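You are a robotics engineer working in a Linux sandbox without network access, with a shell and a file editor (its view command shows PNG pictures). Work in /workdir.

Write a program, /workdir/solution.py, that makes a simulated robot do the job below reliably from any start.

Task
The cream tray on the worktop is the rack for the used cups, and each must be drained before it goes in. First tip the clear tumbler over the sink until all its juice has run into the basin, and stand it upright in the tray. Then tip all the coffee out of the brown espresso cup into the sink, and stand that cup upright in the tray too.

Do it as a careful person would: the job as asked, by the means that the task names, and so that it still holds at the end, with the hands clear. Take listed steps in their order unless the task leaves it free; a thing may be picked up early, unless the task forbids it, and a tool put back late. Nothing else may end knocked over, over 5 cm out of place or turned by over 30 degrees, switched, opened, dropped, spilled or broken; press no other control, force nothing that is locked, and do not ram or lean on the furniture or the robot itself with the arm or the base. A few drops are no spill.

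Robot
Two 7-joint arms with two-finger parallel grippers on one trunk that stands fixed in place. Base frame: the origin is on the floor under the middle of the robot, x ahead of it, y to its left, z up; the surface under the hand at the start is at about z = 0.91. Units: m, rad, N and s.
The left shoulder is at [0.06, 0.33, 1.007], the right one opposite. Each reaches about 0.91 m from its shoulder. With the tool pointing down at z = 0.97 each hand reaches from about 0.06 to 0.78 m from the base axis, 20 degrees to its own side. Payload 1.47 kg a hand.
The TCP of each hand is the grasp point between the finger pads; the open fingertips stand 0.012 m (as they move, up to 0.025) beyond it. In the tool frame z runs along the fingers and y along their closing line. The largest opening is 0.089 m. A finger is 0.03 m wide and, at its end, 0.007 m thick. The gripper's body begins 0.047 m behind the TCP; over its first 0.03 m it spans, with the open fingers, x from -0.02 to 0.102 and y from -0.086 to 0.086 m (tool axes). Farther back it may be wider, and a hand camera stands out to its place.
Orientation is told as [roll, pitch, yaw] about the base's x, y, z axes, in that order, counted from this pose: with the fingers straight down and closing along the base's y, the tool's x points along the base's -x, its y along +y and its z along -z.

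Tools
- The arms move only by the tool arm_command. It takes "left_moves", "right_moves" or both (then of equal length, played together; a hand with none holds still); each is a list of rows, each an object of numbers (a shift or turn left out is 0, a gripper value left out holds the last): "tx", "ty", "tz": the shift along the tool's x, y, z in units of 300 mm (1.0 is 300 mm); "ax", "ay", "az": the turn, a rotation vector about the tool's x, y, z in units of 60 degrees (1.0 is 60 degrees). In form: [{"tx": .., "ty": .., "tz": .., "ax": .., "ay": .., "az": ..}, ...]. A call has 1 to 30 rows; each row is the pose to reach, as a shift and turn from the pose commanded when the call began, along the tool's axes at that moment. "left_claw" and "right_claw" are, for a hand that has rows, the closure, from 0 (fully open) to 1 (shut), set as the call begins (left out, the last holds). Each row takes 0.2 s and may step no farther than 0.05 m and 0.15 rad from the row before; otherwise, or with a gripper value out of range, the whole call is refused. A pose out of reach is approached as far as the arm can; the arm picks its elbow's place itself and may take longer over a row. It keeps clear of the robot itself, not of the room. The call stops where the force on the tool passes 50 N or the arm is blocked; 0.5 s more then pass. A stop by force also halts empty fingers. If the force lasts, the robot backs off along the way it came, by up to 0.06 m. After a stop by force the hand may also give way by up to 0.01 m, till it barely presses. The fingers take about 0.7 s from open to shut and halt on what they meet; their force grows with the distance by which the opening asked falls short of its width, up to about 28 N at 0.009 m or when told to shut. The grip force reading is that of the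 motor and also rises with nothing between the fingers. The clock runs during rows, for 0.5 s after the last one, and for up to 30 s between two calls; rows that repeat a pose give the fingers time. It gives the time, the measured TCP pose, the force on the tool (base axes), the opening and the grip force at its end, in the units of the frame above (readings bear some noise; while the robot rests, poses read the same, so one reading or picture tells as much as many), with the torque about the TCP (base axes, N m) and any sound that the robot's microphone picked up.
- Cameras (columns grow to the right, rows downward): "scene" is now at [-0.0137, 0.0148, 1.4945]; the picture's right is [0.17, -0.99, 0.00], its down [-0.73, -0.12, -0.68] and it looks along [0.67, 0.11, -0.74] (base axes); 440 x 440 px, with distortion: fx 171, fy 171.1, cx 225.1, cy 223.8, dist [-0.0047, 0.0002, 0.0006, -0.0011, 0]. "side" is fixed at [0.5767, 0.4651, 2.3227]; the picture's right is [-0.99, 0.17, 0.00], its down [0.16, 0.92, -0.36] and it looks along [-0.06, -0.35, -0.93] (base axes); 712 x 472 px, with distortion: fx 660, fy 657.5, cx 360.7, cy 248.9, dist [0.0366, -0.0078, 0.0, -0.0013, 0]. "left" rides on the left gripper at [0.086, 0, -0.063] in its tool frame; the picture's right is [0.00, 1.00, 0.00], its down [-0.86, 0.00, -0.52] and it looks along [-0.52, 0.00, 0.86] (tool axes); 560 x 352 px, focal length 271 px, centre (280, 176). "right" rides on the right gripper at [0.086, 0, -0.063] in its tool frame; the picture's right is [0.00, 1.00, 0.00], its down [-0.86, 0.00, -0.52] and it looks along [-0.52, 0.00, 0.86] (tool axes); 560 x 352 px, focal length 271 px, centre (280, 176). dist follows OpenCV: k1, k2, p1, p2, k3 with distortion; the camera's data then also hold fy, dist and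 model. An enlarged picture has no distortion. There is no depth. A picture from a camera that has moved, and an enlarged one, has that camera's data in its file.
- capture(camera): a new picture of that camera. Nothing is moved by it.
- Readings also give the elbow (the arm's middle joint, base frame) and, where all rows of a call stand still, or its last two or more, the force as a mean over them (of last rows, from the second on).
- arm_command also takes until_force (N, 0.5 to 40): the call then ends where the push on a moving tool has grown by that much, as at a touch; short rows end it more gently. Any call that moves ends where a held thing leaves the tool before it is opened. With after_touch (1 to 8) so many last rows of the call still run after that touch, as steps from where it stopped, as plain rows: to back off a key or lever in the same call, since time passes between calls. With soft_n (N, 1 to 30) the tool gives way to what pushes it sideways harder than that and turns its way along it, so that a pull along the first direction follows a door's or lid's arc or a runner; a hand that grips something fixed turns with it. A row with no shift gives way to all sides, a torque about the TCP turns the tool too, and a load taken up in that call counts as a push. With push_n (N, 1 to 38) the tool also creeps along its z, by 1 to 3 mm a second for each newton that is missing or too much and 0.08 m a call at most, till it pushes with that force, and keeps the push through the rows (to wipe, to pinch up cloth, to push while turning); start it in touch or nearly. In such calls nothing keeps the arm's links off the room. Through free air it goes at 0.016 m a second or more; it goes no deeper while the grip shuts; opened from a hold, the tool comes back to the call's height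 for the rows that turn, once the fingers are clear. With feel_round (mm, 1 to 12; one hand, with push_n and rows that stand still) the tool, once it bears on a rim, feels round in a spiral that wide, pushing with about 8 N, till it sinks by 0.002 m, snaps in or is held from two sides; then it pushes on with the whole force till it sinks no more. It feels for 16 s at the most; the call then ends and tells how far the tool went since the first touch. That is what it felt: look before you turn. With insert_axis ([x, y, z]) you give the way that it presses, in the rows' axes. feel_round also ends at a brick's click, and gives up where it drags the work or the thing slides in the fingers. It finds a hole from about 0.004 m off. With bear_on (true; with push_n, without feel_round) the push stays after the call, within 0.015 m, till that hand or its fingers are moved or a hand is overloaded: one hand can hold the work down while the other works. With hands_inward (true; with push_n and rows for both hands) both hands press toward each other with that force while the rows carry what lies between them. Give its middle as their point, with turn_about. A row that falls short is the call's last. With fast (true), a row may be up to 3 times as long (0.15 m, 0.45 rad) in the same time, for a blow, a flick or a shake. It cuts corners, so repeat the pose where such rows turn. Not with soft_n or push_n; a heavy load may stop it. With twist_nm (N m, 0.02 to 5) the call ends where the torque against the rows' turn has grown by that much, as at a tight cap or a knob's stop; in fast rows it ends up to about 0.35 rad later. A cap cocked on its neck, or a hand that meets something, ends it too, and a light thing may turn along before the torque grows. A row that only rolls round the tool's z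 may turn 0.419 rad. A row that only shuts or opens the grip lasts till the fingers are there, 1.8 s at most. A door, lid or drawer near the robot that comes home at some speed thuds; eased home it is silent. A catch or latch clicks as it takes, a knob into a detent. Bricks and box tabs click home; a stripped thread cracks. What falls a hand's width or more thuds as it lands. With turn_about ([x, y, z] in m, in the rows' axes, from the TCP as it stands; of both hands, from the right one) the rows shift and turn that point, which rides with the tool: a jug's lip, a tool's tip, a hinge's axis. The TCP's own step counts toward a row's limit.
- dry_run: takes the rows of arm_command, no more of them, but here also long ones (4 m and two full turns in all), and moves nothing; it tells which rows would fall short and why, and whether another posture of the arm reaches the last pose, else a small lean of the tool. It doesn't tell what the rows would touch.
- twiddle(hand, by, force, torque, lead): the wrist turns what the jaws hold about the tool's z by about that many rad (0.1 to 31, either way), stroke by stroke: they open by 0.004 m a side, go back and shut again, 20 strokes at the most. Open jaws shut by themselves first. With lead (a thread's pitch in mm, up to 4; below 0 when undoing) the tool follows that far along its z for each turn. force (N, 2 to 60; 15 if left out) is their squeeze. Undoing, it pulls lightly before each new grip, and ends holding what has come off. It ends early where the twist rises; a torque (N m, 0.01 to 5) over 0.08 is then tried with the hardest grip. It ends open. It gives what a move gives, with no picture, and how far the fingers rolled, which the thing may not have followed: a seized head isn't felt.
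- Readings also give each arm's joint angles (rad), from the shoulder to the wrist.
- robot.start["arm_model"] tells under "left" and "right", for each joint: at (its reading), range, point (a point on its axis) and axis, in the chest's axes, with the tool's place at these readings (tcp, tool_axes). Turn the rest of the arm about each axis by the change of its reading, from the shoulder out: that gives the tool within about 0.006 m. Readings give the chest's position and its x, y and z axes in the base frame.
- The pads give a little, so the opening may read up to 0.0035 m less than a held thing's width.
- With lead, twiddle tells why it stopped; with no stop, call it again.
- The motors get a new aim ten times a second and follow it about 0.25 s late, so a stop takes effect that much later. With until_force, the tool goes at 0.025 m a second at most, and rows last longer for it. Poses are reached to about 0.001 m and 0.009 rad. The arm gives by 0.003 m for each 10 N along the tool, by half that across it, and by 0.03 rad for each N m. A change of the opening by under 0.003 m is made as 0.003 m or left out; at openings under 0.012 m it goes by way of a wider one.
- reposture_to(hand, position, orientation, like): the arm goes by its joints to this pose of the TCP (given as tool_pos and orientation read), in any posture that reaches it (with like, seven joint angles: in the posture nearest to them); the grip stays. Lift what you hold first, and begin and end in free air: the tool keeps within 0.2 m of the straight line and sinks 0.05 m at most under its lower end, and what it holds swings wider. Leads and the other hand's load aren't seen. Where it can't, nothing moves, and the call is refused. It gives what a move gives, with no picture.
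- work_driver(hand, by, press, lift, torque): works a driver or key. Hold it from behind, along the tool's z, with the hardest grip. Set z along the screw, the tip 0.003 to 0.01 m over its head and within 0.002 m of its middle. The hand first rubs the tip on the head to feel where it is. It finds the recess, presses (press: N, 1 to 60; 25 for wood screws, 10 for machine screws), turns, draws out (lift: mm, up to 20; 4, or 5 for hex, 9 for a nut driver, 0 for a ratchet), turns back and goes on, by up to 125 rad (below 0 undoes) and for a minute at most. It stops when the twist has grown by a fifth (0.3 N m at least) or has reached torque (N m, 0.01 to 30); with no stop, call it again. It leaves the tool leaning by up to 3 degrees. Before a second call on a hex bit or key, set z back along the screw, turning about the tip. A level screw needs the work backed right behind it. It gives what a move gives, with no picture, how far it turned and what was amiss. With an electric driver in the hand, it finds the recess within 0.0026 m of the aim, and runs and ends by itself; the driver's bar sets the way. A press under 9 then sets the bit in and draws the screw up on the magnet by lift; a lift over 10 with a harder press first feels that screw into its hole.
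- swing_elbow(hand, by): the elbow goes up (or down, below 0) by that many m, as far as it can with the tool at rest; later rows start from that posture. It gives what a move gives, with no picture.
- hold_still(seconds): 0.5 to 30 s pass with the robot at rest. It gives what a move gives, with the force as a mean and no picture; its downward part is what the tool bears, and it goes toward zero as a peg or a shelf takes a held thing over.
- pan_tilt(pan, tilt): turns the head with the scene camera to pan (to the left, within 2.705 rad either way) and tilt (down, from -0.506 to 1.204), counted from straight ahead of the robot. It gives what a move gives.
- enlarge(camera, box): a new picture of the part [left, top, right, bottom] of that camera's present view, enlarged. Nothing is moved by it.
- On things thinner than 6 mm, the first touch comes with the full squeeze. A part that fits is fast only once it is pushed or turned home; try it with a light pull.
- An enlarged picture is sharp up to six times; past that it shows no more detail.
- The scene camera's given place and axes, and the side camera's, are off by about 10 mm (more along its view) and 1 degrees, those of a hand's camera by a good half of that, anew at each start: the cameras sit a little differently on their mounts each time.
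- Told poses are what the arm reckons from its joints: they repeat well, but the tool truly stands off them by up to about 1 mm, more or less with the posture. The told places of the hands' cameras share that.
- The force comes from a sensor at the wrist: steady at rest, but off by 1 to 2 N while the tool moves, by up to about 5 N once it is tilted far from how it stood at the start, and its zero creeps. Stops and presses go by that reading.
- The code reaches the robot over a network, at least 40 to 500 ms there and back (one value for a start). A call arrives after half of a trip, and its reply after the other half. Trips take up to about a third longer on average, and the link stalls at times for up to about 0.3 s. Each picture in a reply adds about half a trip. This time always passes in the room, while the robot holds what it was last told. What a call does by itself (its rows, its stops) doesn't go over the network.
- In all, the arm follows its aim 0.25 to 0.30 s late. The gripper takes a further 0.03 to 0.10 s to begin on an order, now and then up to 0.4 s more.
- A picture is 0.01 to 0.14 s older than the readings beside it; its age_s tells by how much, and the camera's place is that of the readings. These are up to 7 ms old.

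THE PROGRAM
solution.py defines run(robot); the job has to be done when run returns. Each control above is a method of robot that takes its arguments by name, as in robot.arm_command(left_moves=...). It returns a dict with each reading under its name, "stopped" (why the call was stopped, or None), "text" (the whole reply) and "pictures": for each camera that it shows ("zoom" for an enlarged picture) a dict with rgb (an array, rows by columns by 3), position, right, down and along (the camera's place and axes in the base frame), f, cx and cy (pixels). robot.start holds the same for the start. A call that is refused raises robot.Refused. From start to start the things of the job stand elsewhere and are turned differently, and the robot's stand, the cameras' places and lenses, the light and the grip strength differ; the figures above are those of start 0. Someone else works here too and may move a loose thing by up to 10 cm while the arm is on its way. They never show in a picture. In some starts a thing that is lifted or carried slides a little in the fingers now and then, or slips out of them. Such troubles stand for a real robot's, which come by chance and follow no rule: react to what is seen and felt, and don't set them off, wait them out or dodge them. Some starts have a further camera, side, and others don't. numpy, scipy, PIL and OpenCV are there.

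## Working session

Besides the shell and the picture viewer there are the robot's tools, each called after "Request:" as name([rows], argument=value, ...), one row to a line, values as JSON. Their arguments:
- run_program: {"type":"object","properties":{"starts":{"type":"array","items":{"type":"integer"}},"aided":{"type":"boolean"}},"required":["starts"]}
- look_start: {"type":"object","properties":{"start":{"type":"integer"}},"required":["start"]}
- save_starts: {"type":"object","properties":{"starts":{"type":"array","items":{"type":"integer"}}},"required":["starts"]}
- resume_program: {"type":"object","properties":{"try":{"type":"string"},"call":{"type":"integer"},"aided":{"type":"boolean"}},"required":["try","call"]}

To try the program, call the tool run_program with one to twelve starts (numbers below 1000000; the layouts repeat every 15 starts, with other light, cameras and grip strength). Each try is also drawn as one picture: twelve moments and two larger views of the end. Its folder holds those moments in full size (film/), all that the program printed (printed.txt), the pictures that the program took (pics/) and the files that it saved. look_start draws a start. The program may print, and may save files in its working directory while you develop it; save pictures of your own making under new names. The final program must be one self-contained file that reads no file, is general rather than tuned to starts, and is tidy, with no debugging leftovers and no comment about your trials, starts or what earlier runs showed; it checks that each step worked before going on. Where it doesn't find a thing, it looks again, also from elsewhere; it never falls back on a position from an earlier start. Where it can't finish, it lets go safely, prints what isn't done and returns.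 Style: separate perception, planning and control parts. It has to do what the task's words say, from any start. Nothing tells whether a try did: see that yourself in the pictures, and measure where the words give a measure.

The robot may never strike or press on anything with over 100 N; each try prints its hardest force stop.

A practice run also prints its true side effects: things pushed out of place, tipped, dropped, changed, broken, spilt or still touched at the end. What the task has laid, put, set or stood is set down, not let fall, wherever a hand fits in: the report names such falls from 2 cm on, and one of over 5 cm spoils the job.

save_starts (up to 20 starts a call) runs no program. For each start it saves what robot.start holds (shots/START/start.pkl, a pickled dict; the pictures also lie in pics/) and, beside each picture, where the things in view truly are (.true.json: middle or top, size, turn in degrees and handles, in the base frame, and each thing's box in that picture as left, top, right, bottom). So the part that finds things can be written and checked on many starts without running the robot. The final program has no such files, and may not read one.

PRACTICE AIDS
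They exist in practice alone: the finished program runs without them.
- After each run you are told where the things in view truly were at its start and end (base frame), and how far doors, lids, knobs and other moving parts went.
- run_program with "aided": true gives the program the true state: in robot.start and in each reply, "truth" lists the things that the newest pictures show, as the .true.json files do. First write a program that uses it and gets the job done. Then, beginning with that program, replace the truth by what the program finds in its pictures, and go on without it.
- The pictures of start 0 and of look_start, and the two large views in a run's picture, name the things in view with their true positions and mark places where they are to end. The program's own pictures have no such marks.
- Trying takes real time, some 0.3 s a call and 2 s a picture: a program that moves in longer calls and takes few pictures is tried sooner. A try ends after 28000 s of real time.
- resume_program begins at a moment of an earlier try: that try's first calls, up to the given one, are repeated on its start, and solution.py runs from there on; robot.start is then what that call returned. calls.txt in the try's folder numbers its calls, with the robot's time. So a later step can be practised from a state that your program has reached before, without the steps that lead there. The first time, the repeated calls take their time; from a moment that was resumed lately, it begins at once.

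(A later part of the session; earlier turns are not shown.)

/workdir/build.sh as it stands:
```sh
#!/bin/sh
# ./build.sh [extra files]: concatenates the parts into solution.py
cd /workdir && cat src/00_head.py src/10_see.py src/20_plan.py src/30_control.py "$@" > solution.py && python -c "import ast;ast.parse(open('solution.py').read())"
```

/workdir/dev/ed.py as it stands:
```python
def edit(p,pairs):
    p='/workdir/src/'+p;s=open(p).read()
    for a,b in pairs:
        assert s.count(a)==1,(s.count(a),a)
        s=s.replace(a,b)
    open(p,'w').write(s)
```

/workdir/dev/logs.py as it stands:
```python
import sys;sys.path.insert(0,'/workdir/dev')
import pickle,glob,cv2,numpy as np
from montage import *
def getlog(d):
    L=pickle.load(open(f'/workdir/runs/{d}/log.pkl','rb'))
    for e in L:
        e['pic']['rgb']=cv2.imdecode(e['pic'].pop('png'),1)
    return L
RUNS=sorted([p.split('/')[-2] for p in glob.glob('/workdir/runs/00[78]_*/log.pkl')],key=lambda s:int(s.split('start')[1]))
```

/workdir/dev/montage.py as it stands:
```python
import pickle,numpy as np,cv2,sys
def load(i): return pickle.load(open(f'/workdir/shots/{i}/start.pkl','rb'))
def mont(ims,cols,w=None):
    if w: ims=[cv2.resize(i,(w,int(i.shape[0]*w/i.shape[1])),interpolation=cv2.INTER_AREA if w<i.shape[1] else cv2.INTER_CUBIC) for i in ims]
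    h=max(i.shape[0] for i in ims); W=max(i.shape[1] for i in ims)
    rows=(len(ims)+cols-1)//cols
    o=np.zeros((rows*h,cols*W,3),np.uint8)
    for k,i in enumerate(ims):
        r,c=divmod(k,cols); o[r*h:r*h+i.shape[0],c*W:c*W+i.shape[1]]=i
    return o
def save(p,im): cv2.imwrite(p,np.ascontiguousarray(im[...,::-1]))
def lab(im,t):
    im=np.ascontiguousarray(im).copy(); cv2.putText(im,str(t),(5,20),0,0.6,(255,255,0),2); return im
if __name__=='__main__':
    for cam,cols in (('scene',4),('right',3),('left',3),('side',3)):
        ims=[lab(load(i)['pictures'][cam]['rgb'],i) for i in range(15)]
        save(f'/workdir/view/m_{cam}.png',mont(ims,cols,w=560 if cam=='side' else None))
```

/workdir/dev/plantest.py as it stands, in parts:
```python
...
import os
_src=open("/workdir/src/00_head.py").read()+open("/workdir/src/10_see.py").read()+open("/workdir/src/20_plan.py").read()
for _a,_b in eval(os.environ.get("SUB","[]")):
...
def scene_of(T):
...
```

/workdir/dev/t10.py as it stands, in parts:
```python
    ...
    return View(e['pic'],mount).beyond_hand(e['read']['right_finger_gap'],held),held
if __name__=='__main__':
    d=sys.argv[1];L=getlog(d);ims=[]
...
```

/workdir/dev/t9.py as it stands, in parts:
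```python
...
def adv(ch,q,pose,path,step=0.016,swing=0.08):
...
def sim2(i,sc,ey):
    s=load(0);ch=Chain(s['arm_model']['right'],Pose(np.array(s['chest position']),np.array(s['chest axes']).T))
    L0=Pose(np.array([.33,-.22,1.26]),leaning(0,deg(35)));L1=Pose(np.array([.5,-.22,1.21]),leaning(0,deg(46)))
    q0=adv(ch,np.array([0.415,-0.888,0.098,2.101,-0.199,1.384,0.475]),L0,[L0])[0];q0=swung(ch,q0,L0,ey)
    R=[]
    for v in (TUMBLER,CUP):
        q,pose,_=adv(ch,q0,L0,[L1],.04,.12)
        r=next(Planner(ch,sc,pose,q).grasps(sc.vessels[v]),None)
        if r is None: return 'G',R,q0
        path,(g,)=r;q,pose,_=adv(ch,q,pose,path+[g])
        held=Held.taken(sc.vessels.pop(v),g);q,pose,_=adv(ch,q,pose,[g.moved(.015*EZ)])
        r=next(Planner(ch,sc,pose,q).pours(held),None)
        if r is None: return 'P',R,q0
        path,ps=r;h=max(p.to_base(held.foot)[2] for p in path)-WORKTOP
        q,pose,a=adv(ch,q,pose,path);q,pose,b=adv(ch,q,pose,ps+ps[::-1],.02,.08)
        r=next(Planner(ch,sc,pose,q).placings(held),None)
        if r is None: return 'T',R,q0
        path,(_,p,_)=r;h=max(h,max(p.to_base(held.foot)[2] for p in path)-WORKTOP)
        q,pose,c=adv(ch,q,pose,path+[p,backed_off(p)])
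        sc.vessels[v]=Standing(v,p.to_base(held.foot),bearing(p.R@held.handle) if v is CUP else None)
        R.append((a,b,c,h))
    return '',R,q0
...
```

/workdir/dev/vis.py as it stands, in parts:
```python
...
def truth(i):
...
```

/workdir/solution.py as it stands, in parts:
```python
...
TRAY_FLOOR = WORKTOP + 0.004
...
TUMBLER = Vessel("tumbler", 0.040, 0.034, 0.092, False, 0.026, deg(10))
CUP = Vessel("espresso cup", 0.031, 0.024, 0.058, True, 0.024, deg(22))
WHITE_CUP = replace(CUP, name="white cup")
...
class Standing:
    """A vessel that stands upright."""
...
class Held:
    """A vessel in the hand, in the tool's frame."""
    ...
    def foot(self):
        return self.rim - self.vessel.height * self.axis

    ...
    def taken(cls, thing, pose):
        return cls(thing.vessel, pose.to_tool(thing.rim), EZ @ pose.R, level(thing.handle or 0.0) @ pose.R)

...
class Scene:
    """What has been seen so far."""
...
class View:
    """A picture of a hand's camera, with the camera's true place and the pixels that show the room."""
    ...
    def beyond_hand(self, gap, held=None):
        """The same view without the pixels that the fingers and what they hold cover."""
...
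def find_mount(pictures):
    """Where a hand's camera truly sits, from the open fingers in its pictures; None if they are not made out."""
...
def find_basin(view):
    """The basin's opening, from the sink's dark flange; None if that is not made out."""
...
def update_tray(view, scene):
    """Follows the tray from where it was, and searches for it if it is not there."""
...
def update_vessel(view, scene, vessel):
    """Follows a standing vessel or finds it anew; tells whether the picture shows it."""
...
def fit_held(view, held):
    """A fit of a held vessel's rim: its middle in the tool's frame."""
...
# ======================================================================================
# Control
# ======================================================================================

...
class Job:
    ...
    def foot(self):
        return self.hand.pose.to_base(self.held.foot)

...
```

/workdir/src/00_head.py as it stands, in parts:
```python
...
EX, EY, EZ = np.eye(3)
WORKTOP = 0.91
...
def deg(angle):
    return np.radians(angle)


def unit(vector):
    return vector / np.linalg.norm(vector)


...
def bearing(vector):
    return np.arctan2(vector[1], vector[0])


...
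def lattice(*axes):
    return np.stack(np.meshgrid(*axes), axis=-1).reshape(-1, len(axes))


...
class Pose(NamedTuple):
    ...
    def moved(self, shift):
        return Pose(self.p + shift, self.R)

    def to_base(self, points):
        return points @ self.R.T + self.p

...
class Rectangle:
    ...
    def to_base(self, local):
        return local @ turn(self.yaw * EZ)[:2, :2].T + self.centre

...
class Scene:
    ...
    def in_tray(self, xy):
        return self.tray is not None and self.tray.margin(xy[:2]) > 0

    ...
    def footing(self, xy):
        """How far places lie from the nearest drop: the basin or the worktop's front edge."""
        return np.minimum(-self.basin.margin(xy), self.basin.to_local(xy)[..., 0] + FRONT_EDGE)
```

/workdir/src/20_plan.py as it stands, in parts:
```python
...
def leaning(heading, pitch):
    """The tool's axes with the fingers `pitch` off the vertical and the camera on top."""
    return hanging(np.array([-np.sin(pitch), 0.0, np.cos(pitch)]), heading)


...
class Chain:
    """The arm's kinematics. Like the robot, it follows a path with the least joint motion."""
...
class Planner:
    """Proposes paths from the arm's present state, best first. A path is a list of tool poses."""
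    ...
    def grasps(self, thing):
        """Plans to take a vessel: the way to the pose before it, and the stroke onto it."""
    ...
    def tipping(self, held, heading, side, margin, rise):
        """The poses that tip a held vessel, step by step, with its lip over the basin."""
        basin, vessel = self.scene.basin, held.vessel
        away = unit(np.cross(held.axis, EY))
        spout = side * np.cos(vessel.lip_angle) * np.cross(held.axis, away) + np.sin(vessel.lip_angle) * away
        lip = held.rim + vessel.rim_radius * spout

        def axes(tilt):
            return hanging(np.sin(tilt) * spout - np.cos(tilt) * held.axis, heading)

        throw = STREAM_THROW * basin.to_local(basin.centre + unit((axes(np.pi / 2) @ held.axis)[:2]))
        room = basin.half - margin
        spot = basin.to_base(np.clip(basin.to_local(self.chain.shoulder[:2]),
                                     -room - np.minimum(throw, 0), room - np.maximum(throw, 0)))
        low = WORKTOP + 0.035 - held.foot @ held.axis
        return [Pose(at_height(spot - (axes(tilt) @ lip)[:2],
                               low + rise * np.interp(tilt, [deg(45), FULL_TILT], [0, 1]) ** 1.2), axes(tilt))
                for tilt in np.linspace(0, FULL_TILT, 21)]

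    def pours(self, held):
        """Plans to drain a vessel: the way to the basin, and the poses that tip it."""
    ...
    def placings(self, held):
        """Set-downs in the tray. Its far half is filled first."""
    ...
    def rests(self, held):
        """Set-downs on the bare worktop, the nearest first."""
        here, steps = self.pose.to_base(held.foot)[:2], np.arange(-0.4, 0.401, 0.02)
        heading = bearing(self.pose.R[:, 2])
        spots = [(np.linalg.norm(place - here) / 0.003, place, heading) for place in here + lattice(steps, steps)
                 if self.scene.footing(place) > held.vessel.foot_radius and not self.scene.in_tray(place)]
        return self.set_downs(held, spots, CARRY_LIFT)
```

View /workdir/view/sheet.png

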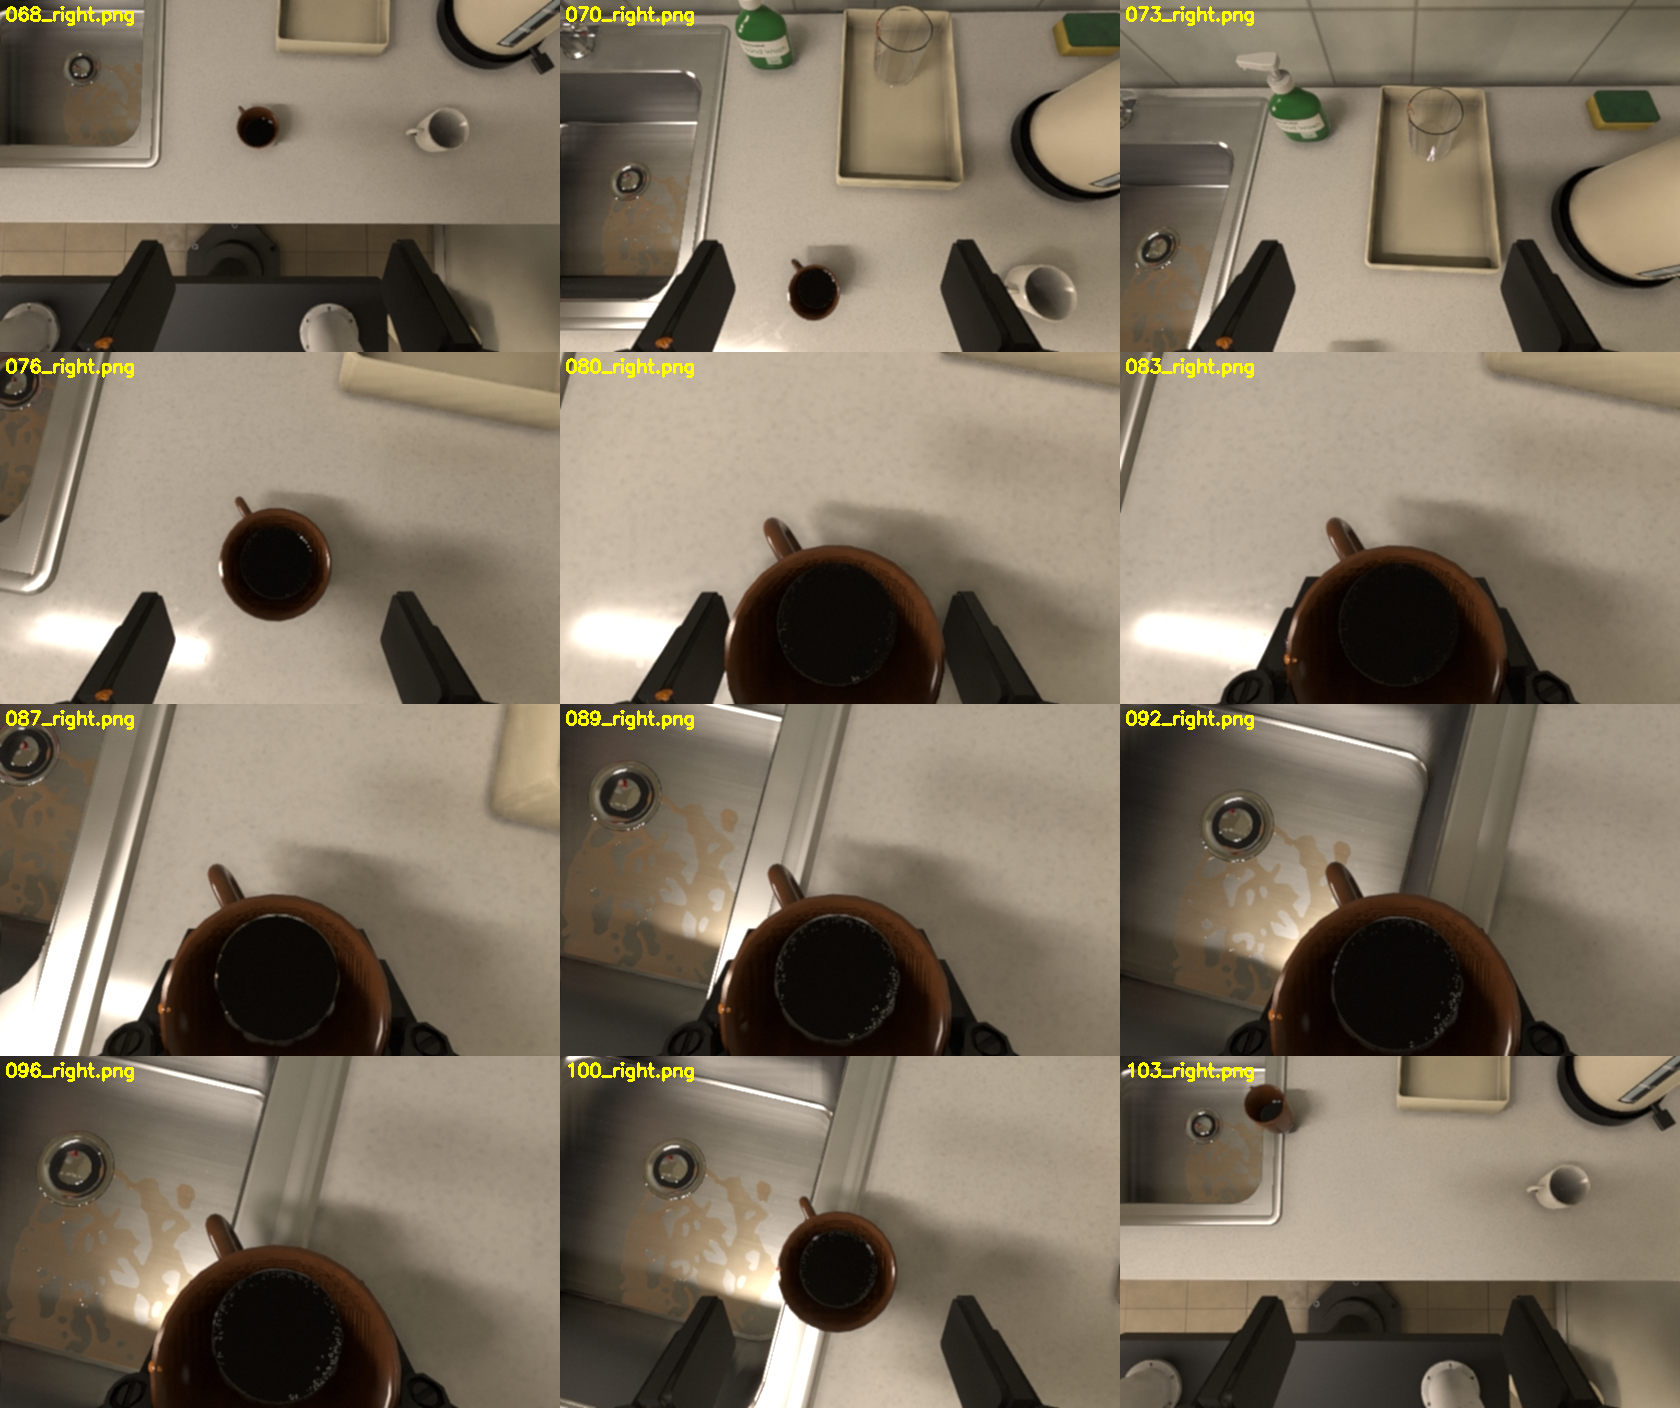

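```bash
cd /workdir/dev; cat t10.py | head -30; cat > replay.py <<'E'
import sys,glob,json,cv2,numpy as np
exec(open('/workdir/solution.py').read().split('# Control\n')[0])
def pic(f):
    d=json.load(open(f[:-4]+'.json'));d['rgb']=cv2.imread(f)[...,::-1].copy();return d
def pics(run,cam): return [(f.split('/')[-1][:3],pic(f)) for f in sorted(glob.glob(f'/workdir/runs/{run}/pics/*_{cam}.png'))]
if __name__=='__main__':
    run='021_start100'
    L=pics(run,'left');R=pics(run,'right')
    ml=find_mount([p for _,p in L]);sc=Scene(basin=find_basin(View(L[1][1],ml).beyond_hand(0.089)))
    m=find_mount([p for _,p in R[:2]]);held=None
    for n,p in R[1:]:
        v=View(p,m)
        if n in('018','080'):
            ve=TUMBLER if n=='018' else CUP
            held=Held.taken(sc.vessels.pop(ve),v.tool);continue
        if n=='062': sc.vessels[TUMBLER]=Standing(TUMBLER,np.array([.814,-.311,TRAY_FLOOR]));held=None
        if n=='096': break
        s=''
        if held:
            f=fit_held(v,held);s=f'held {np.round(f.params-held.rim,4)} {f.support:.2f}'
            if f.support>=.6 and np.linalg.norm(f.params-held.rim)>.006: held=replace(held,rim=f.params)
        v=v.beyond_hand(2*held.vessel.rim_radius-.002 if held else .089,held);c=sc.changes
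        update_tray(v,sc)
        seen=[ve.name for ve in (TUMBLER,CUP,WHITE_CUP) if not(held and held.vessel is ve) and update_vessel(v,sc,ve)]
        print(n,s,sc.changes-c,sc.tray_in_doubt,seen,{k.name[:3]:np.round(t.foot[:2],3).tolist() for k,t in sc.vessels.items()})
E
python replay.py
```

```text
from plantest import *
from logs import *
def view_of(e):
    mount=NOMINAL_MOUNT if e['mount'] is None else Pose(*e['mount'])
    h=e['held'];held=None if h is None else Held(TUMBLER if h[0]=='tumbler' else CUP,*h[1:])
    return View(e['pic'],mount).beyond_hand(e['read']['right_finger_gap'],held),held
if __name__=='__main__':
    d=sys.argv[1];L=getlog(d);ims=[]
    T=[e['truth']['bread tray'] for e in L if 'bread tray' in e['truth']][0]
    tr=(*T['centre'][:2],deg(T['yaw']))
    for i in eval(sys.argv[2]):
        v,_=view_of(L[i]);f=fit_tray(v,tr)
        top = box_outline(-TRAY_HALF, TRAY_HALF, 0.012, 0.01)
        placed = top.placed(level_pose(tr[0], tr[1], WORKTOP + TRAY_HEIGHT, tr[2]))
        ws = np.sum((v.camera.p - placed.points) * placed.outward, axis=1) > 0.02
        sil = top._replace(points=top.points - np.outer(ws, (TRAY_HEIGHT - 0.004) * EZ)).placed(level_pose(f.params[0],f.params[1],WORKTOP + TRAY_HEIGHT,f.params[2]))
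        px_,_,seen,st=contrasts(v,tray_look(v),sil,np.array([-1.,0,1]))
        im=v.rgb.copy()
        for p,s,g in zip(px_,seen,st.max(1)):
            if s: cv2.circle(im,tuple(p.astype(int)),3,(0,255,0) if g>0.05 else (255,0,0),1)
        ims.append(lab(im,'%d seen %.2f sup %.2f'%(i,f.seen,f.support)))
    save('/workdir/view/sheet.png',mont(ims,3))
008  4 True ['tumbler', 'espresso cup', 'white cup'] {'tum': [0.359, -0.09], 'esp': [0.464, -0.188], 'whi': [0.462, -0.467]}
010  1 False ['espresso cup', 'white cup'] {'tum': [0.359, -0.09], 'esp': [0.465, -0.189], 'whi': [0.464, -0.464]}
014  0 False ['tumbler', 'espresso cup'] {'tum': [0.359, -0.087], 'esp': [0.464, -0.186], 'whi': [0.464, -0.464]}
021 held [-0.0004 -0.0003  0.0008] 0.95 0 False [] {'esp': [0.464, -0.186], 'whi': [0.464, -0.464]}
025 held [-0.0004 -0.0004  0.001 ] 0.91 0 False [] {'esp': [0.464, -0.186], 'whi': [0.464, -0.464]}
028 held [-0.0004 -0.0003  0.001 ] 0.91 0 False [] {'esp': [0.464, -0.186], 'whi': [0.464, -0.464]}
030 held [-0.0003 -0.0003  0.001 ] 0.91 0 False [] {'esp': [0.464, -0.186], 'whi': [0.464, -0.464]}
033 held [-0.0004 -0.0003  0.0012] 0.95 0 False [] {'esp': [0.464, -0.186], 'whi': [0.464, -0.464]}
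040 held [-0.0005 -0.0003  0.0014] 0.88 0 False [] {'esp': [0.464, -0.186], 'whi': [0.464, -0.464]}
043 held [-0.0006 -0.0003  0.0015] 0.84 0 False [] {'esp': [0.464, -0.186], 'whi': [0.464, -0.464]}
046 held [-0.0006 -0.0003  0.0016] 0.77 0 False [] {'esp': [0.464, -0.186], 'whi': [0.464, -0.464]}
048 held [-0.0004 -0.0003  0.0012] 0.84 0 False [] {'esp': [0.464, -0.186], 'whi': [0.464, -0.464]}
051 held [-0.0003 -0.0003  0.0011] 0.84 0 False [] {'esp': [0.464, -0.186], 'whi': [0.464, -0.464]}
053 held [-0.0003 -0.0001  0.0013] 0.81 0 False [] {'esp': [0.464, -0.186], 'whi': [0.464, -0.464]}
056 held [-0.0002 -0.0004  0.0016] 0.75 0 False [] {'esp': [0.464, -0.186], 'whi': [0.464, -0.464]}
059 held [ 0.0019 -0.0016 -0.0013] 0.84 0 False [] {'esp': [0.464, -0.186], 'whi': [0.464, -0.464]}
062  0 False ['tumbler'] {'esp': [0.464, -0.186], 'whi': [0.464, -0.464], 'tum': [0.814, -0.311]}
068  0 False ['espresso cup', 'white cup'] {'esp': [0.463, -0.188], 'whi': [0.462, -0.467], 'tum': [0.814, -0.311]}
070  0 False ['espresso cup', 'white cup'] {'esp': [0.465, -0.188], 'whi': [0.463, -0.466], 'tum': [0.814, -0.311]}
073  0 False ['tumbler'] {'esp': [0.465, -0.188], 'whi': [0.463, -0.466], 'tum': [0.808, -0.31]}
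076  0 False ['espresso cup'] {'esp': [0.464, -0.187], 'whi': [0.463, -0.466], 'tum': [0.808, -0.31]}
083 held [ 0.0001  0.0001 -0.0004] 0.82 0 False [] {'whi': [0.463, -0.466], 'tum': [0.808, -0.31]}
087 held [ 0.003  -0.0001 -0.0031] 0.88 0 False [] {'whi': [0.463, -0.466], 'tum': [0.808, -0.31]}
089 held [ 0.0032 -0.0002 -0.0033] 0.88 0 False [] {'whi': [0.463, -0.466], 'tum': [0.808, -0.31]}
092 held [ 0.0062  0.     -0.0075] 0.85 0 False [] {'whi': [0.463, -0.466], 'tum': [0.808, -0.31]}
```

```bash
cd /workdir/dev; cat > t21.py <<'E'
from t9 import *
import time
s=load(0);ch=Chain(s['arm_model']['right'],Pose(np.array(s['chest position']),np.array(s['chest axes']).T))
L0=Pose(np.array([.33,-.22,1.26]),leaning(0,deg(35)));L1=Pose(np.array([.5,-.22,1.21]),leaning(0,deg(46)))
q0=adv(ch,np.array([0.4,-0.89,0.1,2.1,-0.2,1.38,0.48]),L0,[L0])[0]
for i in eval(sys.argv[1]):
    sc=scene_of(truth(i));out=[]
    for v in (TUMBLER,CUP):
        q,pose,_=adv(ch,q0,L0,[L1],.04,.12)
        path,(g,)=next(Planner(ch,sc,pose,q).grasps(sc.vessels[v]));q,pose,_=adv(ch,q,pose,path+[g])
        h0=Held.taken(sc.vessels.pop(v),g);q1,pose1,_=adv(ch,q,pose,[g.moved(.015*EZ)])
        for up,aw in ((-.008,0),(0.006,0),(0.01,0),(0.014,0),(0.018,0),(0.01,0.01),(0.01,-0.01),(0,0)):
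            held=replace(h0,rim=h0.rim+up*h0.axis+aw*unit(np.cross(h0.axis,EY)));q,pose=q1,pose1
            r=next(Planner(ch,sc,pose,q).pours(held),None)
            if r is None: out.append('P');continue
            path,ps=r;q,pose,a=adv(ch,q,pose,path+ps+ps[::-1])
            r=next(Planner(ch,sc,pose,q).placings(held),None)
            if r is None: out.append('T');continue
            path,(_,p,_)=r;out.append('.')
        sc.vessels[v]=Standing(v,p.to_base(held.foot),bearing(p.R@held.handle) if v is CUP else None);out.append(' ')
    print(i,''.join(out),flush=True)
E
(python t21.py "[10,0,2,4,6]" & python t21.py "[1,3,5,13,14]"; wait)
```

```text
10 ........ ..PPPPP. 
1 ........ ..PPPPP. 
0 ........ ..PPPPP. 
3 ........ ..PPPPP. 
2 ........ ..PPPPP. 
4 ........ ..PPPPP. 
5 ........ ..PPPPP. 
6 ........ ..PPPPP. 
13 ........ ..PPPPP. 
14 ........ ..PPPPP. 
```

```bash
cd /workdir/dev; python - <<'E'
from ed import edit
edit('20_plan.py',[('''        low = WORKTOP + 0.035 - held.foot @ held.axis
''','''        low = WORKTOP + 0.035 + max(-held.foot @ held.axis, vessel.height - vessel.grip_depth)
'''),
('''        """Set-downs on the bare worktop, the nearest first."""
        here, steps = self.pose.to_base(held.foot)[:2], np.arange(-0.4, 0.401, 0.02)
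        heading = bearing(self.pose.R[:, 2])
        spots = [(np.linalg.norm(place - here) / 0.003, place, heading) for place in here + lattice(steps, steps)
                 if self.scene.footing(place) > held.vessel.foot_radius and not self.scene.in_tray(place)]
''','''        """Set-downs on the bare worktop, the nearest first; those on the sink's flange or by an edge come later."""
        here, steps = self.pose.to_base(held.foot)[:2], np.arange(-0.4, 0.401, 0.02)
        heading, spots = bearing(self.pose.R[:, 2]), []
        for place in here + lattice(steps, steps):
            to_spare = self.scene.footing(place) - held.vessel.foot_radius
            if to_spare > 0 and not self.scene.in_tray(place):
                spots.append((np.linalg.norm(place - here) / 0.003 + max(0.042 - to_spare, 0) / 0.002, place, heading))
''')])
E
cd ..; ./build.sh; cd dev; head -12 plantest.py;  (python t21.py "[10,0,2,4,6,7,8,9]" & python t21.py "[1,3,5,11,12,13,14]"; wait)
```

```text
import sys;sys.path.insert(0,'/workdir/dev')
from vis import load,truth
import time
import os
_src=open("/workdir/src/00_head.py").read()+open("/workdir/src/10_see.py").read()+open("/workdir/src/20_plan.py").read()
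for _a,_b in eval(os.environ.get("SUB","[]")):
    assert _a in _src,_a
    _src=_src.replace(_a,_b)
exec(_src)
def scene_of(T):
    sk=np.array(T['sink bowl']['centre'][:2]);y=deg(T['cup']['yaw'])
    s=Scene(Rectangle(sk,0.,BASIN_HALF),Rectangle(np.array(T['bread tray']['centre'][:2]),deg(T['bread tray']['yaw']),TRAY_HALF))
10 ........ ........ 
1 ........ ........ 
0 ........ ........ 
3 ........ ........ 
2 ........ ........ 
4 ........ ........ 
5 ........ ........ 
6 ........ ........ 
11 ........ ........ 
7 ........ ........ 
8 ........ ........ 
9 ........ ........ 
12 ........ ........ 
13 ........ ........ 
14 ........ ........ 
```

```bash
cd /workdir/dev; cat > ends2.py <<'E'
# before/after each pour, from calls.txt and pics/ of plain runs
from montage import *
import glob,sys,cv2,numpy as np
ims=[];both=len(sys.argv)>2
for d in sorted(glob.glob(f'/workdir/runs/{sys.argv[1]}')):
    calls=[l.split() for l in open(d+'/calls.txt')]
    fs=[f for f in sorted(glob.glob(d+'/pics/*.png')) if '/000_' not in f];k=-1
    for i,c in enumerate(calls):
        if c[3]=='capture':
            k+=1
            j=i-1
            while j>=0 and calls[j][3]=='arm_command': j-=1
            if i-j-1>=3 and calls[j][3]=='capture' and float(c[1])-float(calls[j][1])>13:
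                for f,t in (((fs[k-1],'before'),) if both else ())+((fs[k],'after'),):
                    im=cv2.imread(f)[...,::-1][90:350,150:410]
                    im=(255*(im/255.)**0.55).astype(np.uint8)
                    ims.append(lab(cv2.resize(im,(200,200),interpolation=cv2.INTER_AREA),d.split('start')[1]+' '+t))
print(len(ims))
save('/workdir/view/sheet.png',mont(ims,8))
E
python ends2.py "021*" both
```

```text
48
```

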